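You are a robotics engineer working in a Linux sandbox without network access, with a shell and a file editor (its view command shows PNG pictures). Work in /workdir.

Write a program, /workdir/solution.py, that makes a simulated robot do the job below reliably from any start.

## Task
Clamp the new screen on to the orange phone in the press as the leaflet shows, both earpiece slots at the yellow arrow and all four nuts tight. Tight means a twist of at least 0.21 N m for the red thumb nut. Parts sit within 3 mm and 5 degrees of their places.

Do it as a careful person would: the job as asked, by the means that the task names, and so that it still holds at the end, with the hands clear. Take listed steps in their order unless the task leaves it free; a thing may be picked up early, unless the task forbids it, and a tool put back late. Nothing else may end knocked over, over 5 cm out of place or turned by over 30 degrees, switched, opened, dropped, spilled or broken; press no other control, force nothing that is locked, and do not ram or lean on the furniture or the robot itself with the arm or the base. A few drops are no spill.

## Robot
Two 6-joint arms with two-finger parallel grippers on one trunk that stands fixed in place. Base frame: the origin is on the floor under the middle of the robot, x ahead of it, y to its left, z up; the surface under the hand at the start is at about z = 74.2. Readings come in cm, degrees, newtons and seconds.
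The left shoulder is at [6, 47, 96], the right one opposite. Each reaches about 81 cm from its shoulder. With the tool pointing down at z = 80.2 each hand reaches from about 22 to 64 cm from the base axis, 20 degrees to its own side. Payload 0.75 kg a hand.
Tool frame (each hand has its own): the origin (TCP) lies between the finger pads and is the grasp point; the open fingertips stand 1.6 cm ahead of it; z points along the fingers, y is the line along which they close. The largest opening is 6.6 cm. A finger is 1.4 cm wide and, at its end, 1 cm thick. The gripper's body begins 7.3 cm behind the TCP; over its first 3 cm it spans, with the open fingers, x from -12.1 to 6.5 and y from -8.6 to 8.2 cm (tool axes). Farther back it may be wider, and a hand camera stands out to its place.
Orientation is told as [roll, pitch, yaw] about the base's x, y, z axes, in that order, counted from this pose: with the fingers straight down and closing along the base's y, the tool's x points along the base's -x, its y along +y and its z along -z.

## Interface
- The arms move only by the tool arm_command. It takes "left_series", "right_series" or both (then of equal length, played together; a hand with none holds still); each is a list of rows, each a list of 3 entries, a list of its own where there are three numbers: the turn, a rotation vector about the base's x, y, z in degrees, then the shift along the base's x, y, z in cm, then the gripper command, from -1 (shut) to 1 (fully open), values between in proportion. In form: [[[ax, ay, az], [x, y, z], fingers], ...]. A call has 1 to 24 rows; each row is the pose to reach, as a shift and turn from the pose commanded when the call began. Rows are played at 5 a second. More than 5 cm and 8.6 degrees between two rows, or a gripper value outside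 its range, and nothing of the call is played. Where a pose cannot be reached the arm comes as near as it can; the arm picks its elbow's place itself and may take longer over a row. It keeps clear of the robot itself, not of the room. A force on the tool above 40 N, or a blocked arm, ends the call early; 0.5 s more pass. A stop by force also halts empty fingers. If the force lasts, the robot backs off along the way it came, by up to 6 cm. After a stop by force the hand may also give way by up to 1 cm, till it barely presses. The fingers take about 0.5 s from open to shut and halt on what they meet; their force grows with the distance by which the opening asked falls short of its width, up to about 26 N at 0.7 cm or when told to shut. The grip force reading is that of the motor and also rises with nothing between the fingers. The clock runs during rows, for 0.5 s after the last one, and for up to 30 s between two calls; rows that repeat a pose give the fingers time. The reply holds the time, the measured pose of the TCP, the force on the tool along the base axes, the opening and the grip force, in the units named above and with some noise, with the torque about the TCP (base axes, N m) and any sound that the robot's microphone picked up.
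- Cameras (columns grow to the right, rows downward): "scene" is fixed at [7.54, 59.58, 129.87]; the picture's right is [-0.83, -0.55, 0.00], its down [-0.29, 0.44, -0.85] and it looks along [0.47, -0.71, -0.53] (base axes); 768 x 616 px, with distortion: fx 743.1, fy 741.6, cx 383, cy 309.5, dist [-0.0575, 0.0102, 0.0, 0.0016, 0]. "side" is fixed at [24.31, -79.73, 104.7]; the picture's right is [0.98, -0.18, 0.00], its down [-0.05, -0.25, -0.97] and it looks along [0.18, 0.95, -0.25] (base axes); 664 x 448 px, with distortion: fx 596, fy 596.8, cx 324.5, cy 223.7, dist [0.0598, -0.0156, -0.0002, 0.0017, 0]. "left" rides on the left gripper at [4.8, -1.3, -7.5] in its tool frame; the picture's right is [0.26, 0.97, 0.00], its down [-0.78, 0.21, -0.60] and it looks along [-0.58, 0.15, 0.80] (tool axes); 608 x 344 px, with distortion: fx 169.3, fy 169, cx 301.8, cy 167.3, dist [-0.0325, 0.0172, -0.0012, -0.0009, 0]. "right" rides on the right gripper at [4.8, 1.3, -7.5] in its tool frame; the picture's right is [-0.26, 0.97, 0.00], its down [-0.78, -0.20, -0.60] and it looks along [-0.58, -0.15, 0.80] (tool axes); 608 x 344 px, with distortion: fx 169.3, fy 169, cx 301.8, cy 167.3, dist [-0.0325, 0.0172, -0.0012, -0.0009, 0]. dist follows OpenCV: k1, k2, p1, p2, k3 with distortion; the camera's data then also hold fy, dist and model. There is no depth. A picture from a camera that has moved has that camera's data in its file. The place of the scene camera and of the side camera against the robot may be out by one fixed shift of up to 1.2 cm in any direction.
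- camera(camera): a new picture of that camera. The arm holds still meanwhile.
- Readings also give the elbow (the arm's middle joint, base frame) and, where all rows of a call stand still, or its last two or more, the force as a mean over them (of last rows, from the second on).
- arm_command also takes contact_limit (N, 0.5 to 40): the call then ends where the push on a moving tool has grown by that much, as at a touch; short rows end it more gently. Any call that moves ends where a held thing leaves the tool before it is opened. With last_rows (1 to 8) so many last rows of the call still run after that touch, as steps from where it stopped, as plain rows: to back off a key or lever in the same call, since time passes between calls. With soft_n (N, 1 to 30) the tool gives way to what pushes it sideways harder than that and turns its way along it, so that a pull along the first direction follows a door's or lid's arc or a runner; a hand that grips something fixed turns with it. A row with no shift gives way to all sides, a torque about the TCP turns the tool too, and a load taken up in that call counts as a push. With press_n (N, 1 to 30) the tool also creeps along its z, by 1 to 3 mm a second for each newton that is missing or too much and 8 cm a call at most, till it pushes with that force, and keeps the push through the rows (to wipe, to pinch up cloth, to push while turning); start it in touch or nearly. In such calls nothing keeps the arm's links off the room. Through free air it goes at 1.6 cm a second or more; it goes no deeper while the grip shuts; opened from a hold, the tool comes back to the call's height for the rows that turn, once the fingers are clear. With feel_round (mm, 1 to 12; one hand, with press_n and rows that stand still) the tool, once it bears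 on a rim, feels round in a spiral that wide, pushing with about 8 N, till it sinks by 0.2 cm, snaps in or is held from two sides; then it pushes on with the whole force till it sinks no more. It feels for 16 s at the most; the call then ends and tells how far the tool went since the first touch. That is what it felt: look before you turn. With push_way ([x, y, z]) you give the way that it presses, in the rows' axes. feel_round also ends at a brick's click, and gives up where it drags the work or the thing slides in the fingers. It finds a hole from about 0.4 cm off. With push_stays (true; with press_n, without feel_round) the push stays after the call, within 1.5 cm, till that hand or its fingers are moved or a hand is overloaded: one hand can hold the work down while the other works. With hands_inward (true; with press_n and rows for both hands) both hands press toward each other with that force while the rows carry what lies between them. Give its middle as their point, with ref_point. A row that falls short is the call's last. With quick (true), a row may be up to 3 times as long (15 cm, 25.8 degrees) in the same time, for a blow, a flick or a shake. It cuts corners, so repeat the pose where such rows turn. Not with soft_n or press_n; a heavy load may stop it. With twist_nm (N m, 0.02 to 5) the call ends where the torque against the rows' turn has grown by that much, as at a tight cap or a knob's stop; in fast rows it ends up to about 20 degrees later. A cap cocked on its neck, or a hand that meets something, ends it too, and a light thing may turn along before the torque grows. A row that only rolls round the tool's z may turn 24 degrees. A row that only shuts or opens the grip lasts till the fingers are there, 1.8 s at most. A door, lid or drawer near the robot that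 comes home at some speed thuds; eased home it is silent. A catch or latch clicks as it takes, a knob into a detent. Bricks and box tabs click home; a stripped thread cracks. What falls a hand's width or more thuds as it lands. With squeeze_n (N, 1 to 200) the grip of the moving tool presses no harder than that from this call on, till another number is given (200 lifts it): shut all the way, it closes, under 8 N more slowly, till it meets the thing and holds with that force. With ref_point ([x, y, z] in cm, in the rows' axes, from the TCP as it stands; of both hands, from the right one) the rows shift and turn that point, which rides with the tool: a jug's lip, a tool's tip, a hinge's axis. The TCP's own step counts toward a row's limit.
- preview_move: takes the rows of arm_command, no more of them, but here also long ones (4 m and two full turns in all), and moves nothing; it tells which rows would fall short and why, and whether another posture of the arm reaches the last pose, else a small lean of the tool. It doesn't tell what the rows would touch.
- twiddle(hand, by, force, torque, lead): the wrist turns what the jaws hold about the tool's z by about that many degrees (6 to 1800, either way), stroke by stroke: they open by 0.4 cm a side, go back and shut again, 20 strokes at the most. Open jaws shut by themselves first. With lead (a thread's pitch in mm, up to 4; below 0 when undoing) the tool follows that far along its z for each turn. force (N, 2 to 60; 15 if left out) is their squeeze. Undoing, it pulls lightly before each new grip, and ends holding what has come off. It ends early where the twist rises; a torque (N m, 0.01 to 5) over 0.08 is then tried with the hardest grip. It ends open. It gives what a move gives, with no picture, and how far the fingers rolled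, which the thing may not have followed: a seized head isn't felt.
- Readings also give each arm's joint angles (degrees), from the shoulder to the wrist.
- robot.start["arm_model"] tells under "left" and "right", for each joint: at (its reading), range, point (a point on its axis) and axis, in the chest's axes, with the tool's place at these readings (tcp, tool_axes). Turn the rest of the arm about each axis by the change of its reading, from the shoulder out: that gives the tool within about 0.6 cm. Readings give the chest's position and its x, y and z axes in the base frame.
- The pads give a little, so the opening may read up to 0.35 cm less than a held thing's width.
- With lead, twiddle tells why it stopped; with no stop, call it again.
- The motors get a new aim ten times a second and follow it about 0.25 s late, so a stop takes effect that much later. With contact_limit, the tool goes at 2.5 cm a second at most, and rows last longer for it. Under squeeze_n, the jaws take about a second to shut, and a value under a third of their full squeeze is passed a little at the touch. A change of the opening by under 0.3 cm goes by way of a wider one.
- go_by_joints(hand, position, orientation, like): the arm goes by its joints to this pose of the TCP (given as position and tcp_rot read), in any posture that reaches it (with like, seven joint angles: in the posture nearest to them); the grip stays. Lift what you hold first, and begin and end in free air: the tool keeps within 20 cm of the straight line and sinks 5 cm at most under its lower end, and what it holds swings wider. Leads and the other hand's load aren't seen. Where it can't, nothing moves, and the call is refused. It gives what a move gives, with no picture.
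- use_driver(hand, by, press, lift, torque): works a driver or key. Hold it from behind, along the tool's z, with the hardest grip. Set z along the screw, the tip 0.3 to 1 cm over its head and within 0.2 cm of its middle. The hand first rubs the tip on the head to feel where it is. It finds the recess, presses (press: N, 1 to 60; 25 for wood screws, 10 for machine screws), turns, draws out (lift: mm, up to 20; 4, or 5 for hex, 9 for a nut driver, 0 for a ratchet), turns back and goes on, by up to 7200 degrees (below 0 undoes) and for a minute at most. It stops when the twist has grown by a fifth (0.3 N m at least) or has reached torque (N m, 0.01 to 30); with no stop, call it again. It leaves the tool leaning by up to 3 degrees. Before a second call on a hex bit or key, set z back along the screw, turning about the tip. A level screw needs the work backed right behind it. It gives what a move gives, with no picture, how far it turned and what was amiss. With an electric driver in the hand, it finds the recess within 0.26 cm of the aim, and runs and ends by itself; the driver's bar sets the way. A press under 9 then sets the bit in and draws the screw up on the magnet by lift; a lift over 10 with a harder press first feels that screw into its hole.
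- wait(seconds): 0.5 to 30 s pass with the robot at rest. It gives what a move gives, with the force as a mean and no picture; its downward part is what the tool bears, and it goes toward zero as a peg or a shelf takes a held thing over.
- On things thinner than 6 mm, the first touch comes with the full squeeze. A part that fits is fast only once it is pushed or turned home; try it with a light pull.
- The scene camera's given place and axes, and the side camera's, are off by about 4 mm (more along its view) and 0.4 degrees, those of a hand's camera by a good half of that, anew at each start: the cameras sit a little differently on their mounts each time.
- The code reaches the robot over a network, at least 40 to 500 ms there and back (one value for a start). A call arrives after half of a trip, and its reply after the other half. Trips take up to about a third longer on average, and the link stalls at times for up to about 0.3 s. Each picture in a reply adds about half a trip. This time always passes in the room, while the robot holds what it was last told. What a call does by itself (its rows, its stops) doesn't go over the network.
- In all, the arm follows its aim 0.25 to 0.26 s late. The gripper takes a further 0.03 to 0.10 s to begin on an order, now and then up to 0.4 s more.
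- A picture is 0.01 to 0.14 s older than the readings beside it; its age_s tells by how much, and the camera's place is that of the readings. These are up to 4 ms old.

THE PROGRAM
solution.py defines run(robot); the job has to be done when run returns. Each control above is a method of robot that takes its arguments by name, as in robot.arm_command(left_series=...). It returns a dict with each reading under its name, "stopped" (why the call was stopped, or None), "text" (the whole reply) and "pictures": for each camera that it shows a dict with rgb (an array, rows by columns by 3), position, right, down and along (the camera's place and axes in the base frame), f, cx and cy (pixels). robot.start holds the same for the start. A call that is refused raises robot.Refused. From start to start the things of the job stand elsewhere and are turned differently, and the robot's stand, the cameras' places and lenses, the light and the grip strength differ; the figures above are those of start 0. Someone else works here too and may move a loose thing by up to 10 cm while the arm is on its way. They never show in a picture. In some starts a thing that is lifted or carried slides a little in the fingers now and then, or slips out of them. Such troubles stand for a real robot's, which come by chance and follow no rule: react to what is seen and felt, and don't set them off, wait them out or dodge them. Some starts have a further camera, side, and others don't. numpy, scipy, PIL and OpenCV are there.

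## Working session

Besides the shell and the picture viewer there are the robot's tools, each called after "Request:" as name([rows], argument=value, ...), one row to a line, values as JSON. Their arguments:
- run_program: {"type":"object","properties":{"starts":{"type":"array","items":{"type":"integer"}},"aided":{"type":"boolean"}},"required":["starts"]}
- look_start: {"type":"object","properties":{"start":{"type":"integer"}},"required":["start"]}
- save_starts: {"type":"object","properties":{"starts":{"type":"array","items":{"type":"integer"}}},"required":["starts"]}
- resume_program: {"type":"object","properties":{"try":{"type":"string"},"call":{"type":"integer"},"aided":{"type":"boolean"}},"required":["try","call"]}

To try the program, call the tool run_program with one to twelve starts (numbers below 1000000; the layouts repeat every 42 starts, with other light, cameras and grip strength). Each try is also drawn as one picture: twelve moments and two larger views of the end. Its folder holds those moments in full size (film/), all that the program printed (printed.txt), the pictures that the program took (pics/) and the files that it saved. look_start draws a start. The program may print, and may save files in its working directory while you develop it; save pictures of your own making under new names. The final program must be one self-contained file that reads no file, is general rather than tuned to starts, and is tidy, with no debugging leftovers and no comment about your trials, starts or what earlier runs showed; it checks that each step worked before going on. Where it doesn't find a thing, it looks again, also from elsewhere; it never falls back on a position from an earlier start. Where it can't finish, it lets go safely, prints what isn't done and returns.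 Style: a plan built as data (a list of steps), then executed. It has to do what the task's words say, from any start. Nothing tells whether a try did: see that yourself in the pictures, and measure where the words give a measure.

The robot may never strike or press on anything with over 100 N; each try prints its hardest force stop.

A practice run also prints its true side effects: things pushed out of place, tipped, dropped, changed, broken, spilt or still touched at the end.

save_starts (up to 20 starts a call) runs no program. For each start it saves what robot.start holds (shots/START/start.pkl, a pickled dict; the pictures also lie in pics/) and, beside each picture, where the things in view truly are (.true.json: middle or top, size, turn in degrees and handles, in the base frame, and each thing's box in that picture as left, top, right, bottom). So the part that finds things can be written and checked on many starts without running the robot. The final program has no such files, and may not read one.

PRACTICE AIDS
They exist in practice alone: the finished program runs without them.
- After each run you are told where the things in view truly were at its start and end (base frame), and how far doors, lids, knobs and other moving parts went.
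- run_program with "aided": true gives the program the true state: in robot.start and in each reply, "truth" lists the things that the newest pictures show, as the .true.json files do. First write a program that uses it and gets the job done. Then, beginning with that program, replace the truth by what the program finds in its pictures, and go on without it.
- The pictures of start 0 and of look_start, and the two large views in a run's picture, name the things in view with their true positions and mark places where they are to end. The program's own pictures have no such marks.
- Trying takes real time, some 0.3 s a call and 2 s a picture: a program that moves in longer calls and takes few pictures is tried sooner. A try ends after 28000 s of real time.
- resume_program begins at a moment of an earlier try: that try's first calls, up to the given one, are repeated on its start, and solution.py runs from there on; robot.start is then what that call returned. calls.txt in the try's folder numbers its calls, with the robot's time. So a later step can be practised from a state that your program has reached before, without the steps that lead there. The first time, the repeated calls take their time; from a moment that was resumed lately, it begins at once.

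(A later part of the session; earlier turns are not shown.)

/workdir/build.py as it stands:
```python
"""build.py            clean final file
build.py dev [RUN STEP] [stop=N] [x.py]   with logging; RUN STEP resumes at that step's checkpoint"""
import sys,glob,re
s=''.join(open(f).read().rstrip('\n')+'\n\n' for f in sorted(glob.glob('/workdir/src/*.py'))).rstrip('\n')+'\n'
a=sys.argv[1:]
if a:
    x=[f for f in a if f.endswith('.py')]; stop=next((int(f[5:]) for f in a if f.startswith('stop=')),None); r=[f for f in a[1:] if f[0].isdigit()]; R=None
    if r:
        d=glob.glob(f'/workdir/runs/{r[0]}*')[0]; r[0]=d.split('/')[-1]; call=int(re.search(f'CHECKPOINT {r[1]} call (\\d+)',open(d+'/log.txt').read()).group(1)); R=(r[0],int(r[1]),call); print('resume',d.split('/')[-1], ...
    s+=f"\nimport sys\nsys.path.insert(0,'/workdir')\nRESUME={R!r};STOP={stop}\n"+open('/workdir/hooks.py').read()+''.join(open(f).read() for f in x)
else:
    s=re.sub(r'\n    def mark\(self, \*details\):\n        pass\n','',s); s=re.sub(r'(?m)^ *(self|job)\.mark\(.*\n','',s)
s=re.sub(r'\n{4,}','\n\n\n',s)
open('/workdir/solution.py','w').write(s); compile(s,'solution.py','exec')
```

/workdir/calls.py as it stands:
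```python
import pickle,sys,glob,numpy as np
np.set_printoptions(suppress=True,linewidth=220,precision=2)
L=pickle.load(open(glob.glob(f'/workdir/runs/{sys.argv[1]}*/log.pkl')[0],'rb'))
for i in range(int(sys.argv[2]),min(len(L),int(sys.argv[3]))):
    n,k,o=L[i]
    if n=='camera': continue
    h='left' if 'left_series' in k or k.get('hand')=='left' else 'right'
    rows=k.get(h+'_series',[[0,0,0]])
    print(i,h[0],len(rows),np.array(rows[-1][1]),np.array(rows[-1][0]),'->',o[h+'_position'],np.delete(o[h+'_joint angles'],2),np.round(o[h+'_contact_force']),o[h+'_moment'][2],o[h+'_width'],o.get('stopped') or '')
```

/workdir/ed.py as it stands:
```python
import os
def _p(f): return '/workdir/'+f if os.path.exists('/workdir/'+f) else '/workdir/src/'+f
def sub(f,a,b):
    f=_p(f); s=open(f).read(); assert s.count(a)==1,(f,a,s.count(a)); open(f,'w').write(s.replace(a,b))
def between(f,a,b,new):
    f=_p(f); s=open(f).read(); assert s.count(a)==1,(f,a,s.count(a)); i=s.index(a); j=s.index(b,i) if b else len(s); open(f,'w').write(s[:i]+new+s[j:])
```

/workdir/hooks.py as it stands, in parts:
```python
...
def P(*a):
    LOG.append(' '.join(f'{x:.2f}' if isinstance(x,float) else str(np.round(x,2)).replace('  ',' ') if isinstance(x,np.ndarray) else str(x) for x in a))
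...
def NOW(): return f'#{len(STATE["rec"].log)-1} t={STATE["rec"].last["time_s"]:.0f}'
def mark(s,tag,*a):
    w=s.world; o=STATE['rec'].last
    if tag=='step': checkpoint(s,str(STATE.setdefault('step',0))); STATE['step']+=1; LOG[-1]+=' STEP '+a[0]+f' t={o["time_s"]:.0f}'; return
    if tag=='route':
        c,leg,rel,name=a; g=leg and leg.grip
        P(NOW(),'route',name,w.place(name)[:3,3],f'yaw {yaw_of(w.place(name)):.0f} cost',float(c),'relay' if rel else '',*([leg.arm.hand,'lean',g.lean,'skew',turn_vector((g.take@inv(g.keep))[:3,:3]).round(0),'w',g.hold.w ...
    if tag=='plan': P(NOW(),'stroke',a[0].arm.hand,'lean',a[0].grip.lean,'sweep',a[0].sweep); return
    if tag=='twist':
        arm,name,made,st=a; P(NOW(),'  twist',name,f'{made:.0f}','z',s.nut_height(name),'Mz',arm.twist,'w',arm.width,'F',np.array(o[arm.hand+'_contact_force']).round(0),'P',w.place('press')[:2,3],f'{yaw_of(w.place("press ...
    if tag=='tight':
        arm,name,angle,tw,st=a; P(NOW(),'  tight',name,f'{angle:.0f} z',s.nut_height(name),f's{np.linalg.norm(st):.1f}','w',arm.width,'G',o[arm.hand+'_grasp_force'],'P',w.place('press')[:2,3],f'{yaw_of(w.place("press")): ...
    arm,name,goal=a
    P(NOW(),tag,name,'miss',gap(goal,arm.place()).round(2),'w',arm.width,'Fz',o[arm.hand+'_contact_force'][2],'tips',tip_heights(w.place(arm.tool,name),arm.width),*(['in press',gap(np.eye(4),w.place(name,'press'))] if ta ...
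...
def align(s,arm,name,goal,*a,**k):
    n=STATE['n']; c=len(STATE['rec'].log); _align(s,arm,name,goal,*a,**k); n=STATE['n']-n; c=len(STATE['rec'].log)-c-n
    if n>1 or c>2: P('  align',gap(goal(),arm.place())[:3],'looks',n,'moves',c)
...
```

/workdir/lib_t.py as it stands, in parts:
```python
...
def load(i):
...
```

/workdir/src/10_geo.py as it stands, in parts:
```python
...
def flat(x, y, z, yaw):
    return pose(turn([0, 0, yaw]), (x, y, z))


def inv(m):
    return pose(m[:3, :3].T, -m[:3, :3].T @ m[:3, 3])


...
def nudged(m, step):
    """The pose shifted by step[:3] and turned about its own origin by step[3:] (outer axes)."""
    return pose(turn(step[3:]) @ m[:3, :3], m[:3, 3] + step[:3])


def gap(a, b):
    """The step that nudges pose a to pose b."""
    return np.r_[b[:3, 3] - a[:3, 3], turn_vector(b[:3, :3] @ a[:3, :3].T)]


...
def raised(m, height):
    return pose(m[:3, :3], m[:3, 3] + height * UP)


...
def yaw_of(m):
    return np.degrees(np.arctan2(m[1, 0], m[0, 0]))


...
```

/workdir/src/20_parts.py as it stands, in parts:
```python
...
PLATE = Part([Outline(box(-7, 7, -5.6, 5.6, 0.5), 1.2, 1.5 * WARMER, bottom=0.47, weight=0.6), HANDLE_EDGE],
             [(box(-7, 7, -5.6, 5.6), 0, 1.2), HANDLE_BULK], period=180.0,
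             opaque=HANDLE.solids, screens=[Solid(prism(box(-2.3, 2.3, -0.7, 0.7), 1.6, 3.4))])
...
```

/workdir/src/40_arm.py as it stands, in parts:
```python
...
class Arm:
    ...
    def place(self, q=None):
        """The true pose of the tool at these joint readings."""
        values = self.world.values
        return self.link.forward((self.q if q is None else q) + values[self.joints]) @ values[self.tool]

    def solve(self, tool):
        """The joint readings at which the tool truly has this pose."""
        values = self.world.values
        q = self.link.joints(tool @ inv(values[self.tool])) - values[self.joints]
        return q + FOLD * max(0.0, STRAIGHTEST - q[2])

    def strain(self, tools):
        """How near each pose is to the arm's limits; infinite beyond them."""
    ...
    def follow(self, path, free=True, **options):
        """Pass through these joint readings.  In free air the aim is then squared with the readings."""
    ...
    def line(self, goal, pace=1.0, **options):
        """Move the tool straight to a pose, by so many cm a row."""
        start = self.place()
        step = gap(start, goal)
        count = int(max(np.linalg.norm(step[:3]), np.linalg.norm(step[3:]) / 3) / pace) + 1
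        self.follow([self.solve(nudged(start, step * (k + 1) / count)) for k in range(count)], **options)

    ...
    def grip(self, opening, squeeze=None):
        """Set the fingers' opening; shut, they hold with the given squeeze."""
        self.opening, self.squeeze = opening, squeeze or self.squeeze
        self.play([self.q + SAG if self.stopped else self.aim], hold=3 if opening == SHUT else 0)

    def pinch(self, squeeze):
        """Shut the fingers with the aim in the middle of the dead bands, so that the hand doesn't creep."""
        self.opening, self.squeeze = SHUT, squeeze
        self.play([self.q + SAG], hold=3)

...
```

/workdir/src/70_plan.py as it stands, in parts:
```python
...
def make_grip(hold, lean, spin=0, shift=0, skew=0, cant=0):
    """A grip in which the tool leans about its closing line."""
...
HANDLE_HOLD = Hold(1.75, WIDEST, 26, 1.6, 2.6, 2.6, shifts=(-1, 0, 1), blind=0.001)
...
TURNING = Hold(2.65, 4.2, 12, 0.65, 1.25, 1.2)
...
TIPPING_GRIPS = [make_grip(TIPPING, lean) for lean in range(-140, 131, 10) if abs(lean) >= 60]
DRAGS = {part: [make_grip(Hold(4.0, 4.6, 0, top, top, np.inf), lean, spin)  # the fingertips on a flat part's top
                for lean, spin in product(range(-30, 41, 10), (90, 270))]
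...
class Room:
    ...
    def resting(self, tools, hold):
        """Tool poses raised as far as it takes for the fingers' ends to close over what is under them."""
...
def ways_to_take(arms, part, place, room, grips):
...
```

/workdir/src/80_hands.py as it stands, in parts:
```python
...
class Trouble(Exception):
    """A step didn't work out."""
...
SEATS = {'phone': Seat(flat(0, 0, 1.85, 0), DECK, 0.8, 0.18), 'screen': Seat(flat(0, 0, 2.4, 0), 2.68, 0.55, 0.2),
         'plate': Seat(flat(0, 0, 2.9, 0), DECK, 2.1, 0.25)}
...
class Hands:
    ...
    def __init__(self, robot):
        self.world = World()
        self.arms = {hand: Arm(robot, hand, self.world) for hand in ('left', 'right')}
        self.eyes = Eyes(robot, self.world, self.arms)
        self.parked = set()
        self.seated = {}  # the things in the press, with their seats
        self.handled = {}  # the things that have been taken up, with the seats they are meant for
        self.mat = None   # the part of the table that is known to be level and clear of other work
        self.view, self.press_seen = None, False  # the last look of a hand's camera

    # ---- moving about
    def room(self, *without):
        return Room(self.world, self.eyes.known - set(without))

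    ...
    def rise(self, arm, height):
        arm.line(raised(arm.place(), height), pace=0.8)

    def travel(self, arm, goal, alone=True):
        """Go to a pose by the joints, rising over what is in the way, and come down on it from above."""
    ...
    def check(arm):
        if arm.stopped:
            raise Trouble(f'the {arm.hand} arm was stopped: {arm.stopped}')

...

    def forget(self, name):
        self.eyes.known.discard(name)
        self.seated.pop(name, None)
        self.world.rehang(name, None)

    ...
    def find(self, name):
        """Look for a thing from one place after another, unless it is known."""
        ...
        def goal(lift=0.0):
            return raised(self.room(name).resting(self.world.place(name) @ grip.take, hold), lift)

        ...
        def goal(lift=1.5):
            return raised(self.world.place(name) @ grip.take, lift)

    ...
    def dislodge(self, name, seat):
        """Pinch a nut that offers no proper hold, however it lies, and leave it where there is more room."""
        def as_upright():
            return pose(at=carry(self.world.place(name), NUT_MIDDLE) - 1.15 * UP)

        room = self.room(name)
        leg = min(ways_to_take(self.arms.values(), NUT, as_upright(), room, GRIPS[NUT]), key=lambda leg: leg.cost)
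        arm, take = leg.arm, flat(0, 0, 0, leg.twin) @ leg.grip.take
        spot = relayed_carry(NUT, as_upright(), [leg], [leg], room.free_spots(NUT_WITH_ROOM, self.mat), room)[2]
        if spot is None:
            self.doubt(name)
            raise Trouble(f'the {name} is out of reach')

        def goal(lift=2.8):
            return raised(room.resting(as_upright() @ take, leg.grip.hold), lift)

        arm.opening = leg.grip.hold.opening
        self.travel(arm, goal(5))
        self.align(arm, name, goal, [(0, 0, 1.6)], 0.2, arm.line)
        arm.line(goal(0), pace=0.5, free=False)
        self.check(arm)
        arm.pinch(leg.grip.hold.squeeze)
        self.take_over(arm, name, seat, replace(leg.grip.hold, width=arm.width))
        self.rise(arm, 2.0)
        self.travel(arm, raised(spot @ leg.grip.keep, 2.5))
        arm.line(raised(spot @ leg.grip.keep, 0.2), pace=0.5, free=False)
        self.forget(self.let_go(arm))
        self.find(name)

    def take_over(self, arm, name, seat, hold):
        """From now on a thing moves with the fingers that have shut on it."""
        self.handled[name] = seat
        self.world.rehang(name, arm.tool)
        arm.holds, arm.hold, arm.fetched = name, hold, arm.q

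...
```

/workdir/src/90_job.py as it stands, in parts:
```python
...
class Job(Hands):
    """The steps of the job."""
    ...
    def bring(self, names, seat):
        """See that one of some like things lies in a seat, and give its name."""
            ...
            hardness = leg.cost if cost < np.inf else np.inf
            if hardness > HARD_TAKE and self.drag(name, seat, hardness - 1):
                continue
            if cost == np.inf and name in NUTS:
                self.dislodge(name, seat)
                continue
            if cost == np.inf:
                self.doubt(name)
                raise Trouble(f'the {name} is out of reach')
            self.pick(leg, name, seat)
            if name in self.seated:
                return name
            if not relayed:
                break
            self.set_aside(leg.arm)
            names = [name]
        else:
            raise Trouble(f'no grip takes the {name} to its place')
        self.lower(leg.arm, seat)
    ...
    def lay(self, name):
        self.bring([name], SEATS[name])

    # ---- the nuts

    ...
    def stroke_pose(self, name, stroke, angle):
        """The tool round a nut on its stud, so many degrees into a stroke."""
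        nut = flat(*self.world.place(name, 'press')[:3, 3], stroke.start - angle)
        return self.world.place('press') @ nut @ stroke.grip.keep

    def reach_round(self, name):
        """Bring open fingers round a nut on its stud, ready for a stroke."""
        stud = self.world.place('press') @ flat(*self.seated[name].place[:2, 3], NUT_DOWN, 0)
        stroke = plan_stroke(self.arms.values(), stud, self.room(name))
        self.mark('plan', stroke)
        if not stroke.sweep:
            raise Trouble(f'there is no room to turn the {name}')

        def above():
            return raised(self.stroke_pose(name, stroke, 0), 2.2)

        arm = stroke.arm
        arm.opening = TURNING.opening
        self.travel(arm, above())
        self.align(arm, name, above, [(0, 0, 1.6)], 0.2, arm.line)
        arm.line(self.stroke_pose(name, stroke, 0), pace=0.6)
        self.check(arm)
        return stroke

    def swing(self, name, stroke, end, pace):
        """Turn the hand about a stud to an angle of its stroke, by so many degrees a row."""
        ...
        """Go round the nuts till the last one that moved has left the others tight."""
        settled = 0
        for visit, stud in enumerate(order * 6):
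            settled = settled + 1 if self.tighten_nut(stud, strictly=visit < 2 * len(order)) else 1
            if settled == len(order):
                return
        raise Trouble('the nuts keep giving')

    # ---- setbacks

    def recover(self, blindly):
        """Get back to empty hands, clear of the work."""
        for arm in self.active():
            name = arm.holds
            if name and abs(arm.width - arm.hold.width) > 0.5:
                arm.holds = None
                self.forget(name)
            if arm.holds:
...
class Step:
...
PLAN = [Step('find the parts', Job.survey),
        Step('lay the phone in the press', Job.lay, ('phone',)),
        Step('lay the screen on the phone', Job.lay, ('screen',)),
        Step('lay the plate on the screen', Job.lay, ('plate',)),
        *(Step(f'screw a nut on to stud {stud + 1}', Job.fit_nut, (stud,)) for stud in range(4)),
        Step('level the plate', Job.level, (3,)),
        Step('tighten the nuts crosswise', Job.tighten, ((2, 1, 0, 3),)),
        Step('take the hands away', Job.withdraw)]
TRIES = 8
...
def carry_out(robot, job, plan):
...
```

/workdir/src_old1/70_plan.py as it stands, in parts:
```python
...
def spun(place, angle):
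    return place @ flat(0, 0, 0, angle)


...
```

```bash
cd /workdir; cat > e.py <<'E'
from ed import *
sub('80_hands.py','''    def forget(self, name):
''','''    def descend(self, arm, name, opening, goal, height):
        """Line the open fingers up at some height over a goal by a thing, and come down to it."""
        def above():
            return raised(goal(), height)

        arm.opening = opening
        self.travel(arm, above())
        self.align(arm, name, above, [(0, 0, 1.6)], 0.2, arm.line)
        arm.line(goal(), pace=0.6)
        self.check(arm)

    def forget(self, name):
''')
between('80_hands.py','''        def goal(lift=2.8):
''','''        arm.pinch(leg.grip.hold.squeeze)
''','''        self.descend(arm, name, hold.opening, lambda: room.resting(as_upright() @ take, hold), 3.2)
''')
sub('80_hands.py','''            raise Trouble(f'the {name} is out of reach')

        self.descend''','''            raise Trouble(f'the {name} is out of reach')
        self.descend''')
sub('80_hands.py','''        arm.pinch(leg.grip.hold.squeeze)
        self.take_over(arm, name, seat, replace(leg.grip.hold, width=arm.width))
''','''        arm.pinch(hold.squeeze)
        self.take_over(arm, name, seat, replace(hold, width=arm.width))
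''')
sub('80_hands.py','''        arm, take = leg.arm, flat(0, 0, 0, leg.twin) @ leg.grip.take
''','''        arm, hold, take = leg.arm, leg.grip.hold, flat(0, 0, 0, leg.twin) @ leg.grip.take
''')
between('90_job.py','''
        def above():
''','''        return stroke

    def swing''','''        self.descend(stroke.arm, name, TURNING.opening, lambda: self.stroke_pose(name, stroke, 0), 2.2)
''')
sub('90_job.py','''        self.bring([name], SEATS[name])
''','''        self.bring([name], SEATS[name])
        self.home = self.world.place('press')
''')
sub('80_hands.py','''        self.seated = {}  # the things in the press, with their seats
        self.handled = {}  # the things that have been taken up, with the seats they are meant for
        self.mat = None   # the part of the table that is known to be level and clear of other work
''','''        self.seated = {}   # the things in the press, with their seats
        self.handled = {}  # the things that have been taken up, with the seats they are meant for
        self.mat = None    # the part of the table that is known to be level and clear of other work
        self.home = None   # where the press stood when it was loaded
''')
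sub('90_job.py','''    # ---- setbacks
''','''    def slide_press(self, way):
        """Nudge the clamped press over the mat by the plate's handle."""
        places = np.array([nudged(self.world.place('press'), share * way) for share in np.linspace(0, 1, 13)])
        legs = ways_to_take(self.arms.values(), PLATE, self.world.place('plate'), self.room('plate'), SLIDING_GRIPS)
        takes = [spun(self.world.place('plate', 'press'), leg.twin) @ leg.grip.take for leg in legs]
        costs = [leg.cost + leg.arm.strain(places @ take).max() for leg, take in zip(legs, takes)]
        if min(costs) == np.inf:
            raise Trouble('the handle is out of reach')
        arm, take = legs[np.argmin(costs)].arm, takes[np.argmin(costs)]
        self.descend(arm, 'press', SLIDING.opening, lambda: self.world.place('press') @ take, 3.0)
        arm.pinch(SLIDING.squeeze)
        if abs(arm.width - SLIDING.width) > 0.5:
            raise Trouble('the fingers are not on the handle')
        arm.follow([arm.solve(place @ take) for place in places[1:]], free=False)
        self.mark('slid', arm, 'plate', places[-1] @ take)
        reached = arm.place() @ inv(take)
        self.world.values['press'] = flat(*reached[:2, 3], places[-1][2, 3], yaw_of(reached))
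        self.forget('press')
        self.check(arm)
        arm.pinch(SLIDING.squeeze)  # takes the strain out of the arm
        arm.grip(SLIDING.opening)
        self.rise(arm, 3)

    def restore_press(self):
        """See that the press is near its old place, as turning the nuts may walk it over the mat."""
        for _ in range(4):
            self.find('press')
            way = gap(self.world.place('press'), self.home) * (1, 1, 0, 0, 0, 1)
            self.mark('way', way)
            if np.linalg.norm(way[:2]) < 3 and abs(way[5]) < 18:
                return
            self.slide_press(way)
        raise Trouble('the press does not slide back')

    # ---- setbacks
''')
sub('90_job.py','''        Step('take the hands away', Job.withdraw)]''','''        Step('leave the press in its place', Job.restore_press),
        Step('take the hands away', Job.withdraw)]''')
sub('70_plan.py','''DRAGS = {''','''SLIDING = replace(HANDLE_HOLD, opening=4.0, squeeze=40)  # the whole press, by the plate's handle
SLIDING_GRIPS = [make_grip(SLIDING, lean) for lean in range(-30, 31, 10)]
DRAGS = {''')
sub('hooks.py',"    if tag=='plan':","    if tag=='way': P(NOW(),'WAY',a[0],w.place('press')[:2,3],yaw_of(w.place('press'))); return\n    if tag=='plan':")
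E
python e.py; sed -n '/def dislodge/,/def take_over/p' src/80_hands.py; sed -n '/def reach_round/,/def swing/p' src/90_job.py; cat > x_slide.py <<'E'
import random
def main(r):
    job=Job(r); carry_out(r,job,PLAN[:-2]); R=random.Random(int(time.time())); home=job.home
    a=R.uniform(0,6.28); job.home=nudged(home,np.array([5*np.cos(a),5*np.sin(a),0,0,0,R.choice([-25,25])])); P('TARGET',job.home[:2,3],yaw_of(job.home))
    carry_out(r,job,PLAN[-2:-1]); job.home=home; carry_out(r,job,PLAN[-2:])
E
python build.py dev x_slide.py
```

```text
    def dislodge(self, name, seat):
        """Pinch a nut that offers no proper hold, however it lies, and leave it where there is more room."""
        def as_upright():
            return pose(at=carry(self.world.place(name), NUT_MIDDLE) - 1.15 * UP)

        room = self.room(name)
        leg = min(ways_to_take(self.arms.values(), NUT, as_upright(), room, GRIPS[NUT]), key=lambda leg: leg.cost)
        arm, hold, take = leg.arm, leg.grip.hold, flat(0, 0, 0, leg.twin) @ leg.grip.take
        spot = relayed_carry(NUT, as_upright(), [leg], [leg], room.free_spots(NUT_WITH_ROOM, self.mat), room)[2]
        if spot is None:
            self.doubt(name)
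            raise Trouble(f'the {name} is out of reach')
        self.descend(arm, name, hold.opening, lambda: room.resting(as_upright() @ take, hold), 3.2)
        arm.pinch(hold.squeeze)
        self.take_over(arm, name, seat, replace(hold, width=arm.width))
        self.rise(arm, 2.0)
        self.travel(arm, raised(spot @ leg.grip.keep, 2.5))
        arm.line(raised(spot @ leg.grip.keep, 0.2), pace=0.5, free=False)
        self.forget(self.let_go(arm))
        self.find(name)

    def take_over(self, arm, name, seat, hold):
    def reach_round(self, name):
        """Bring open fingers round a nut on its stud, ready for a stroke."""
        stud = self.world.place('press') @ flat(*self.seated[name].place[:2, 3], NUT_DOWN, 0)
        stroke = plan_stroke(self.arms.values(), stud, self.room(name))
        self.mark('plan', stroke)
        if not stroke.sweep:
            raise Trouble(f'there is no room to turn the {name}')
        self.descend(stroke.arm, name, TURNING.opening, lambda: self.stroke_pose(name, stroke, 0), 2.2)
        return stroke

    def swing(self, name, stroke, end, pace):
```

Request:
run_program(starts=[78,43,44])

```text
start 78: the program ran to its end; ended at 1552 s after 842 calls; force stops 9, the hardest at 40 N; side effects: none; picture: runs/041_start78/film.png
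truly, at the start (base frame, cm): screen press middle [39.8, 4.3, 76.5], turned -87.0 degrees; orange phone middle [41.8, 33.1, 74.6], turned 12.0 degrees; new phone screen middle [54.2, 23.7, 75.6], turned 100.0 degrees; clear press plate middle [55.8, 1.8, 76.0], turned -106.0 degrees; red thumb nut middle [35.6, -9.1, 75.0], turned -35.0 degrees; red thumb nut middle [38.5, -25.4, 74.8], turned 14.0 degrees; red thumb nut middle [41.7, -12.9, 75.0], turned 137.0 degrees; red thumb nut middle [52.1, -21.7, 75.0], turned -133.0 degrees; screen rest middle [54.2, 23.7, 74.8], turned -80.0 degrees
truly, at the end (base frame, cm): screen press middle [38.1, 2.8, 76.5], turned -89.0 degrees; orange phone middle [38.2, 2.8, 76.4], turned -89.0 degrees; new phone screen middle [38.1, 2.8, 76.8], turned -89.0 degrees; clear press plate middle [38.0, 2.8, 78.8], turned -89.0 degrees; red thumb nut middle [33.6, 7.6, 78.9], turned -150.0 degrees; red thumb nut middle [42.6, -2.1, 78.9], turned -146.0 degrees; red thumb nut middle [42.4, 7.9, 78.9], turned 57.0 degrees; red thumb nut middle [33.8, -2.4, 78.9], turned -50.0 degrees; yellow cloth middle [33.2, -49.7, 75.8]; new port board middle [39.0, 47.0, 75.6], turned 0.0 degrees; board rest middle [39.0, 47.0, 74.8], turned -90.0 degrees; blue tray middle [55.5, -50.5, 75.5], turned -90.0 degrees; yellow scrap tray middle [55.5, 47.0, 75.1], turned -90.0 degrees; screen rest middle [54.2, 23.7, 74.8], turned -80.0 degrees; burnt port board middle [58.0, 60.0, 74.4], turned -10.0 degrees
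the fingers are not on the nut 1
the left arm was stopped: stopped in row 3 (left hand): the 
Done.
the left arm was stopped: stopped in row 5 (left hand): the 
the left arm was stopped: stopped in row 6 (left hand): the 
the left arm was stopped: stopped in row 5 (left hand): the 
the left arm was stopped: stopped in row 7 (left hand): the 
the left arm was stopped: stopped in row 6 (left hand): the 
the left arm was stopped: stopped in row 7 (left hand): the 
the left arm was stopped: stopped in row 7 (left hand): the 
the left arm was stopped: stopped in row 7 (left hand): the 
Not done: leave the press in its place
Done.

start 43: the program ran to its end; ended at 2231 s after 731 calls; force stops 8, the hardest at 40 N; side effects: sp nut1 on the floor; picture: runs/041_start43/film.png
truly, at the start (base frame, cm): screen press middle [42.7, 16.1, 76.5], turned 88.0 degrees; orange phone middle [47.1, 35.0, 74.6], turned -135.0 degrees; new phone screen middle [60.3, 28.7, 75.6], turned 92.0 degrees; clear press plate middle [59.6, 9.9, 76.0], turned 10.0 degrees; red thumb nut middle [39.7, -10.1, 75.0], turned 22.0 degrees; red thumb nut middle [42.9, -3.7, 75.0], turned -86.0 degrees; red thumb nut middle [55.8, -1.7, 75.0], turned 115.0 degrees; red thumb nut middle [49.1, -1.7, 75.0], turned -20.0 degrees; screen rest middle [60.3, 28.7, 74.8], turned -88.0 degrees; new port board middle [44.0, 52.0, 75.6], turned 0.0 degrees; board rest middle [44.0, 52.0, 74.8], turned -90.0 degrees; yellow cloth middle [38.2, -44.7, 75.8]; yellow scrap tray middle [60.5, 52.0, 75.1], turned -90.0 degrees; blue tray middle [60.5, -45.5, 75.5], turned -90.0 degrees
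truly, at the end (base frame, cm): screen press middle [39.5, 17.7, 76.5], turned 112.0 degrees; orange phone middle [39.6, 17.7, 76.4], turned 112.0 degrees; new phone screen middle [39.6, 17.6, 76.8], turned 112.0 degrees; clear press plate middle [39.5, 17.7, 78.9], turned -69.0 degrees; red thumb nut middle [33.5, 20.7, 78.9], turned -39.0 degrees; red thumb nut middle [55.8, -1.7, 75.0], turned 115.0 degrees; red thumb nut middle [45.4, 14.7, 79.0], turned 40.0 degrees; yellow cloth middle [38.2, -44.7, 75.8]; new port board middle [44.0, 52.0, 75.6], turned 0.0 degrees; board rest middle [44.0, 52.0, 74.8], turned -90.0 degrees; blue tray middle [60.5, -45.5, 75.5], turned -90.0 degrees; screen rest middle [60.3, 28.7, 74.8], turned -88.0 degrees; yellow scrap tray middle [60.5, 52.0, 75.1], turned -90.0 degrees
the phone is not where it was
the screen cannot be seated as it is held
the left arm was stopped: stopped in row 4 (left hand): the 
the left arm was stopped: stopped in row 12 (left hand): the
the left arm was stopped: stopped in row 4 (left hand): the 
the right arm was stopped: stopped in row 13 (right hand): t
the nut 1 is not where it was
the nut 1 is nowhere to be seen
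the nut 1 is nowhere to be seen
the nut 1 is nowhere to be seen
the nut 1 is nowhere to be seen
the nut 1 is nowhere to be seen
the nut 1 is nowhere to be seen
Not done: screw a nut on to stud 3; screw a nut on to stud 4; level the plate; tighten the nuts crosswise
Done.
the left arm was stopped: stopped in row 8 (left hand): the 
the left arm was stopped: stopped in row 8 (left hand): the 
the left arm was stopped: stopped in row 8 (left hand): the 
the left arm was stopped: stopped in row 8 (left hand): the 
the left arm was stopped: stopped in row 8 (left hand): the 
the left arm was stopped: stopped in row 9 (left hand): the 
the left arm was stopped: stopped in row 8 (left hand): the 
the left arm was stopped: stopped in row 8 (left hand): the 
Not done: leave the press in its place; take the hands away

start 44: the program ran to its end; ended at 1279 s after 793 calls; force stops 7, the hardest at 40 N; side effects: none; picture: runs/041_start44/film.png
truly, at the start (base frame, cm): screen press middle [38.7, -0.6, 76.5], turned -90.0 degrees; orange phone middle [39.9, 15.2, 74.6], turned 175.0 degrees; new phone screen middle [57.5, 17.3, 75.6], turned 67.0 degrees; clear press plate middle [55.5, -7.5, 76.0], turned -104.0 degrees; red thumb nut middle [34.5, -13.2, 75.0], turned -44.0 degrees; red thumb nut middle [41.0, -25.7, 75.0], turned 171.0 degrees; red thumb nut middle [44.5, -15.0, 75.0], turned 139.0 degrees; red thumb nut middle [50.6, -24.3, 75.0], turned 116.0 degrees; screen rest middle [57.5, 17.3, 74.8], turned -113.0 degrees
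truly, at the end (base frame, cm): screen press middle [39.5, -2.0, 76.5], turned -78.0 degrees; orange phone middle [39.5, -2.0, 76.4], turned -78.0 degrees; new phone screen middle [39.5, -1.9, 76.8], turned -78.0 degrees; clear press plate middle [39.5, -1.9, 78.8], turned -78.0 degrees; red thumb nut middle [44.8, -5.9, 78.9], turned 69.0 degrees; red thumb nut middle [34.1, 2.0, 78.9], turned 40.0 degrees; red thumb nut middle [42.8, 3.8, 78.9], turned 33.0 degrees; red thumb nut middle [36.2, -7.8, 78.9], turned 116.0 degrees; new port board middle [39.0, 42.0, 75.6], turned 0.0 degrees; board rest middle [39.0, 42.0, 74.8], turned -90.0 degrees; yellow cloth middle [33.2, -54.7, 75.8]; yellow scrap tray middle [55.5, 42.0, 75.1], turned -90.0 degrees; blue tray middle [55.5, -55.5, 75.5], turned -90.0 degrees; burnt port board middle [58.0, 55.0, 74.4], turned -10.0 degrees; screen rest middle [57.5, 17.3, 74.8], turned -113.0 degrees
the screen cannot be seated as it is held
Done.
the left arm was stopped: stopped in row 7 (left hand): the 
the left arm was stopped: stopped in row 7 (left hand): the 
the left arm was stopped: stopped in row 6 (left hand): the 
the left arm was stopped: stopped in row 7 (left hand): the 
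the left arm was stopped: stopped in row 7 (left hand): the 
the left arm was stopped: stopped in row 8 (left hand): the 
the left arm was stopped: stopped in row 8 (left hand): the 
the press does not slide back
Not done: leave the press in its place
Done.
```

```bash
cd /workdir; for s in 78 44; do grep 'TARGET\|WAY\|slid \|TROUBLE\|REGAIN' runs/041_start$s/log.txt | sed 's/  */ /g' | tail -24 | cut -c1-140; echo; done; n=$(grep -m1 'slid ' runs/041_start78/log.txt | sed 's/#\([0-9]*\).*/\1/'); python calls.py 041_start78 $((n-6)) $((n+4)) | sed 's/  */ /g' | cut -c1-170
```

```text
#782 t=1443 slid plate miss [-0.82 4.24 -0.07 2.07 1.06 24.19] w 1.83 Fz -0.10 tips [1.56 1.52] z 2.71 tilt 0.6
#782 t=1443 TROUBLE leave the press in its place : the left arm was stopped: stopped in row 5 (left hand): the force on the tool passed its 
 v130 REGAIN True 0.80 276/465 [ 0.03 -0.3 2.46]
#786 t=1449 WAY [ 0.85 -4.14 -0. -0. -0. -26.63] [37.79 3.55] -86.12
#792 t=1460 slid plate miss [-0.56 3.64 -0.12 2.21 1.52 20.51] w 1.98 Fz 0.40 tips [1.53 1.47] z 2.71 tilt 0.7
#792 t=1460 TROUBLE leave the press in its place : the left arm was stopped: stopped in row 7 (left hand): the force on the tool passed its 
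 v132 REGAIN True 0.76 265/464 [ 0.09 -0.05 5.15]
#796 t=1466 WAY [ 0.59 -3.79 -0. -0. -0. -25.63] [38.04 3.21] -87.11
#803 t=1478 slid plate miss [-0.47 3.53 0.03 2.47 1.54 20.5 ] w 1.93 Fz 2.70 tips [1.67 1.6 ] z 2.72 tilt 0.8
#803 t=1478 TROUBLE leave the press in its place : the left arm was stopped: stopped in row 6 (left hand): the force on the tool passed its 
 v134 REGAIN True 0.74 256/466 [ 0.07 -0.05 4.95]
#807 t=1483 WAY [ 0.53 -3.71 -0. -0. -0. -25.42] [38.1 3.13] -87.33
#814 t=1496 slid plate miss [-0.47 3.45 0.11 2.37 1.63 19.8 ] w 1.98 Fz 3.30 tips [1.76 1.69] z 2.72 tilt 0.8
#814 t=1496 TROUBLE leave the press in its place : the left arm was stopped: stopped in row 7 (left hand): the force on the tool passed its 
 v136 REGAIN True 0.80 276/465 [0.08 0.03 5.67]
#818 t=1501 WAY [ 0.53 -3.71 -0. -0. -0. -25.44] [38.1 3.12] -87.31
#824 t=1512 slid plate miss [-0.41 3.36 -0.16 2.36 1.53 19.77] w 1.98 Fz 1.40 tips [1.48 1.42] z 2.73 tilt 0.9
#824 t=1512 TROUBLE leave the press in its place : the left arm was stopped: stopped in row 7 (left hand): the force on the tool passed its 
 v138 REGAIN True 0.79 273/463 [0.07 0.01 5.28]
#828 t=1518 WAY [ 0.47 -3.6 -0. -0. -0. -25.02] [38.16 3.01] -87.72
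#834 t=1528 slid plate miss [-0.23 3.13 -0.14 2.21 1.56 19.37] w 1.96 Fz 0.10 tips [1.51 1.44] z 2.73 tilt 1.0
#834 t=1528 TROUBLE leave the press in its place : the left arm was stopped: stopped in row 7 (left hand): the force on the tool passed its 
 v140 REGAIN True 0.67 361/537 [ 0.34 -0.17 5. ]
#840 t=1544 WAY [ 1.58 1.59 -0. 0. -0. 0.65] [38.6 2.59] -88.40

#718 t=1160 TROUBLE leave the press in its place : the left arm was stopped: stopped in row 7 (left hand): the force on the tool passed its 
 v129 REGAIN True 0.84 291/465 [ 0. -0.17 -2.41]
#722 t=1165 WAY [ 5.47 0.91 0. 0. -0. 21.89] [38.7 -0.18] -86.61
#728 t=1174 slid plate miss [ -5.1 -1.21 -0.23 1.5 1.01 -17.25] w 1.81 Fz 1.70 tips [1.39 1.38] z 2.77 tilt 0.7
#728 t=1174 TROUBLE leave the press in its place : the left arm was stopped: stopped in row 8 (left hand): the force on the tool passed its 
 v131 REGAIN True 0.83 293/465 [-0.01 -0.1 -3.06]
#732 t=1179 WAY [ 5.26 1.14 0. 0. -0. 20.32] [38.91 -0.41] -85.03
#738 t=1188 slid plate miss [ -5.01 -1.21 -0.1 1.66 1.09 -17.02] w 1.81 Fz 1.70 tips [1.52 1.51] z 2.77 tilt 0.8
#738 t=1188 TROUBLE leave the press in its place : the left arm was stopped: stopped in row 8 (left hand): the force on the tool passed its 
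 v133 REGAIN True 0.85 296/465 [-0.02 -0.22 -2.84]
#742 t=1192 WAY [ 5.18 1.23 0. 0. -0. 19.88] [38.98 -0.5 ] -84.59
#748 t=1203 slid plate miss [-4.06 -1.96 -0.3 1.23 1.51 -7.27] w 1.90 Fz 8.00 tips [1.34 1.31] z 2.77 tilt 0.9
 v135 REGAIN True 0.87 329/463 [ 0.01 -0.19 -6.62]
#753 t=1209 WAY [ 4.23 2.02 0. 0. -0. 13.91] [39.94 -1.28] -78.62
#759 t=1219 slid plate miss [-3.94 -2.03 -0.14 1.13 1.16 -8.11] w 1.86 Fz 10.40 tips [1.49 1.47] z 2.76 tilt 0.9
 v137 REGAIN True 0.90 321/463 [-0.02 -0.19 -5.06]
#764 t=1225 WAY [ 4.1 2.1 0. 0. -0. 13.19] [40.07 -1.37] -77.90
#770 t=1235 slid plate miss [-3.95 -2.1 -0.14 0.99 0.91 -7.86] w 1.86 Fz 5.70 tips [1.47 1.46] z 2.76 tilt 0.9
 v139 REGAIN True 0.87 313/463 [-0.05 -0.13 -5.22]
#775 t=1241 WAY [ 4.11 2.12 0. 0. -0. 13.09] [40.06 -1.39] -77.80
#781 t=1252 slid plate miss [-3.94 -1.99 -0.3 0.86 0.84 -8.22] w 1.86 Fz 8.00 tips [1.3 1.28] z 2.78 tilt 0.8
#784 t=1256 TROUBLE leave the press in its place : the press does not slide back
 v141 REGAIN True 0.89 437/493 [ 0.06 -0.3 -4.76]
#791 t=1272 WAY [ -0.95 1.45 0. 0. -0. -12.02] [40.18 -1.47] -77.69

755 l 1 [-0.02 0.02 0.7 ] [-0.01 0.01 -0.03] -> [31.57, 10.43, 83.65] [ 54.6 29. 92.6 1.1 60.3 153.8] [ 2. -2. -6.] -0.01 4.03 
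756 l 5 [ 5.28 -4.23 -1.32] [-9.07 -0.48 -0.05] -> [36.92, 6.02, 83.35] [ 50.6 36. 81.1 7.3 56.9 146.6] [-9. 9. 1.] -0.04 4.03 
757 l 2 [-0.28 0.21 -0.73] [0.09 0.43 0.13] -> [36.84, 5.96, 82.99] [ 50.6 36.1 81.8 7.8 55.7 146.3] [ 1. -2. 4.] -0.04 4.03 
759 l 7 [-0.45 -0.16 -3.15] [ 0.65 0.17 -0.67] -> [36.45, 5.99, 79.89] [ 51. 39.2 82.7 7.9 52.6 145.9] [0. 1. 4.] -0.06 4.03 
760 l 4 [ 0.16 -0.14 0.83] [-0.5 -0.48 0.16] -> [36.64, 6.06, 79.77] [ 50.8 39.3 82.7 7.8 52.4 146. ] [ 9. -9. -1.] 0.09 1.75 
761 l 13 [ 1.64 -5.47 -0.53] [ -0.82 0.62 -30.42] -> [37.0, 5.56, 79.72] [ 50.5 41.9 77.8 8.4 57.2 142.7] [ 9. -13. -1.] 0.27 1.87 stopped in row 5 (left hand): the force
762 l 1 [ 0.36 -0.43 1.35] [-1.27 -1.05 -0. ] -> [36.87, 5.67, 79.99] [ 50.6 41.4 78.1 8.2 57.6 142. ] [ 3. -4. -7.] 0.13 3.02 
763 l 5 [0.09 0.07 3.69] [-0.32 -0.76 -0.7 ] -> [36.87, 5.71, 83.46] [ 50.6 37.8 77.5 7.8 61.2 141.8] [ 0. -2. -7.] 0.07 3.02 
764 l 7 [-0.1 0.14 4. ] [ 0.03 -0.03 -0.13] -> [36.84, 5.82, 87.5] [ 50.5 34.4 75.3 7.5 66.8 142.5] [ 2. -2. -7.] 0.03 3.02 
```

```bash
cd /workdir; W=190 ./lg 041_start43 | grep -n '' | sed -n '/STEP screw a nut on to stud 3/,$p' | sed 's/  */ /g' | head -24
```

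```text
89:CHECKPOINT 6 call 355 STEP screw a nut on to stud 3 t=747
90:#355 t=747 route nut 1 [ 40.44 -10.42 74.2 ] yaw 6 cost 1.65 right lean 25 skew [0. 0. 0.] w 2.65
91:#366 t=769 down nut 1 miss [ 0.06 0.09 0.04 -0.11 -0.12 0.14] w 4.41 Fz 4.10 tips [0.44 0.44] z 0.01 tilt 0.0
92:#369 t=774 lifted nut 1 miss [-0.03 -0.03 0.01 0.41 -0.54 0.6 ] w 2.58 Fz -7.70 tips [0.39 0.42] z 1.89 tilt 0.8
93:#371 t=780 TROUBLE screw a nut on to stud 3 : the right arm was stopped: stopped in row 13 (right hand): the held thing left the tool; the commanded pose is now the measured one
94: v97 scene nut 1 FAIL 0.00 16/50 0.00
95:#381 t=808 route nut 1 [52.77 3.24 73.6 ] yaw -2 cost 1.56 left lean 20 skew [0. 0. 0.] w 2.65
96: v99 left nut 1 FAIL 0.00 0/50 0.00
97:#385 t=837 TROUBLE screw a nut on to stud 3 : the nut 1 is not where it was
98: v102 scene nut 1 FAIL 0.00 17/50 0.00
99: v103 side nut 1 FAIL 1.00 11/61 0.00
100: v105 left nut 1 FAIL 0.00 19/68 0.00
101: v109 left nut 1 FAIL 0.00 6/50 0.00
102:#430 t=1053 TROUBLE screw a nut on to stud 3 : the nut 1 is nowhere to be seen
103: v118 scene nut 1 FAIL 0.00 16/54 0.00
104: v119 side nut 1 FAIL 0.00 59/64 0.00
105: v121 left nut 1 FAIL 0.00 45/54 0.00
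106:#471 t=1281 TROUBLE screw a nut on to stud 3 : the nut 1 is nowhere to be seen
107: v135 side nut 1 FAIL 0.00 58/64 0.00
108:#512 t=1482 TROUBLE screw a nut on to stud 3 : the nut 1 is nowhere to be seen
109: v151 side nut 1 FAIL 0.00 59/64 0.00
110: v153 left nut 1 FAIL 0.00 26/57 0.00
111: v157 left nut 1 FAIL 0.00 8/50 0.00
112:#553 t=1668 TROUBLE screw a nut on to stud 3 : the nut 1 is nowhere to be seen
```

```bash
cd /workdir; python calls.py 041_start43 366 374 | sed 's/  */ /g' | cut -c1-200; python - <<'E'
import pickle,numpy as np
L=pickle.load(open('/workdir/runs/041_start43/log.pkl','rb'))
n,k,o=L[371]; print([np.round(r[1],1).tolist() for r in k['right_series']]); print(k.get('squeeze_n'),o['text'][:600])
E
grep -c 'left the tool' runs/03[3-9]*/log.txt runs/04*/log.txt | tr '\n' ' ' | sed 's/runs.//g; s/.log.txt//g'; echo; grep -h 'left the tool' runs/033*/log.txt runs/037*/log.txt runs/039*/log.txt runs/04*/log.txt | cut -c1-100
```

```text
367 r 4 [0. 0. 0.] [0. 0. 0.] -> [39.58, -10.2, 76.18] [ 56.8 47.1 78.8 -27.2 60.7 -64.5] [-3. -3. 3.] -0.06 2.58 
368 r 4 [0.17 0.28 3.46] [ 1.02 -0.61 0.09] -> [39.51, -10.3, 77.97] [ 56.8 45.1 78.7 -26.5 63. -65.8] [ 0. 0. -8.] 0.23 2.58 
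370 r 1 [-0.02 -0.03 0.62] [-0.12 0.06 -0.19] -> [39.51, -10.3, 78.61] [ 56.8 44.5 78.6 -26.4 63.7 -66.2] [ 0. 0. -8.] 0.17 2.58 
371 r 23 [-1.87 20.89 3.99] [ 1.63 -2.17 83.76] -> [39.49, 0.75, 79.08] [ 59.7 52.1 60.6 -16.5 59.2 -109.7] [ 8. 13. -4.] 0.06 0.0 stopped in row 13 (right hand): the held thing left the tool; the com
372 r 1 [0.28 0.48 1.52] [ 1.43 -0.83 -0. ] -> [39.66, 0.67, 79.62] [ 59.6 51.5 60.7 -16.7 59.4 -109.6] [ 3. 5. -7.] 0.08 1.21 
373 r 5 [0.08 0.17 4.06] [ 0.98 -0.56 0.22] -> [39.78, 0.96, 83.59] [ 59.6 48. 59.5 -16. 62.8 -110.8] [ 1. 1. -8.] 0.12 1.21 
[[-0.2, 0.4, -1.3], [-0.1, 1.3, -1.3], [-0.1, 2.1, -1.2], [-0.1, 2.9, -1.1], [-0.0, 3.9, -1.0], [-0.0, 5.0, -0.8], [-0.0, 6.1, -0.6], [-0.0, 7.3, -0.4], [-0.1, 8.5, -0.2], [-0.1, 9.7, -0.6], [-0.2, 11.0, -0.3], [-0.3, 12.2, 0.1], [-0.5, 13.4, 0.4], [-0.7, 14.4, 1.4], [-0.8, 15.6, 1.9], [-0.9, 16.7, 2.3], [-1.1, 17.6, 2.6], [-1.3, 18.4, 3.0], [-1.5, 19.2, 3.4], [-1.6, 19.9, 3.7], [-1.8, 20.4, 3.9], [-1.9, 20.9, 4.0], [-1.9, 20.9, 4.0]]
16 time_s: 779.5
left_position: [29.72, 40.43, 97.33]
left_tcp_rot: [1.4, -0.6, -38.0]
left_contact_force: [4.5, -2.3, 3.2]
left_moment: [0.12, 0.25, -0.02]
left_width: 4.24
left_grasp_force: 0.1
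left_joint angles: [16.4, -19.4, 0.0, 126.8, -1.1, 71.6, -21.3]
left_elbow: [1.7, 48.39, 126.33]
right_position: [39.49, 0.75, 79.08]
right_tcp_rot: [-1.6, 16.7, 176.6]
right_contact_force: [8.0, 12.8, -4.0]
right_moment: [0.3, -0.03, 0.06]
right_width: 0.0
right_grasp_force: 7.9
right_joint angles: [59.7, 52.1, 0.0, 60.6, -16.5, 59.2, -109.7]
right_elbow: [19.65, -23.42, 109.75]
right joints allow a tur
033_start10:0 033_start11:2 033_start28:1 033_start34:0 033_start39:1 033_start9:0 034_start10:0 035_start12:0 035_start14:0 036_start15:2 036_start16:0 037_start17:0 037_start18:0 037_start19:2 037_start20:1 037_start22:2 037_start24:0 038_start24:0 039_start24:0 039_start25:0 039_start26:0 039_start30:0 039_start31:0 039_start32:0 040_start33:1 040_start35:0 040_start36:0 040_start37:1 040_start38:0 040_start40:0 040_start41:2 041_start43:4 041_start44:0 041_start78:0 
#79 t=150 TROUBLE lay the screen on the phone : the left arm was stopped: stopped in row 20 (left ha
#547 t=964 TROUBLE screw a nut on to stud 4 : the left arm was stopped: stopped in row 20 (left hand
#79 t=168 TROUBLE lay the screen on the phone : the left arm was stopped: stopped in row 12 (left ha
#324 t=613 TROUBLE screw a nut on to stud 2 : the left arm was stopped: stopped in row 7 (left hand)
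#68 t=135 TROUBLE recover : the left arm was stopped: stopped in row 6 (left hand): the held thing l
#368 t=674 TROUBLE screw a nut on to stud 4 : the right arm was stopped: stopped in row 3 (right han
#113 t=197 TROUBLE screw a nut on to stud 1 : the right arm was stopped: stopped in row 1 (right han
#31 t=70 TROUBLE lay the phone in the press : the left arm was stopped: stopped in row 20 (left hand
#106 t=195 TROUBLE lay the plate on the screen : the left arm was stopped: stopped in row 3 (left ha
#440 t=866 TROUBLE screw a nut on to stud 3 : the left arm was stopped: stopped in row 21 (left hand
#78 t=149 TROUBLE lay the screen on the phone : the left arm was stopped: stopped in row 2 (left han
#36 t=80 TROUBLE recover : the left arm was stopped: stopped in row 8 (left hand): the held thing le
#85 t=175 TROUBLE lay the screen on the phone : the left arm was stopped: stopped in row 17 (left ha
#81 t=187 TROUBLE lay the screen on the phone : the left arm was stopped: stopped in row 4 (left han
#101 t=219 TROUBLE lay the screen on the phone : the left arm was stopped: stopped in row 12 (left h
#142 t=295 TROUBLE lay the plate on the screen : the left arm was stopped: stopped in row 4 (left ha
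#371 t=780 TROUBLE screw a nut on to stud 3 : the right arm was stopped: stopped in row 13 (right ha
```

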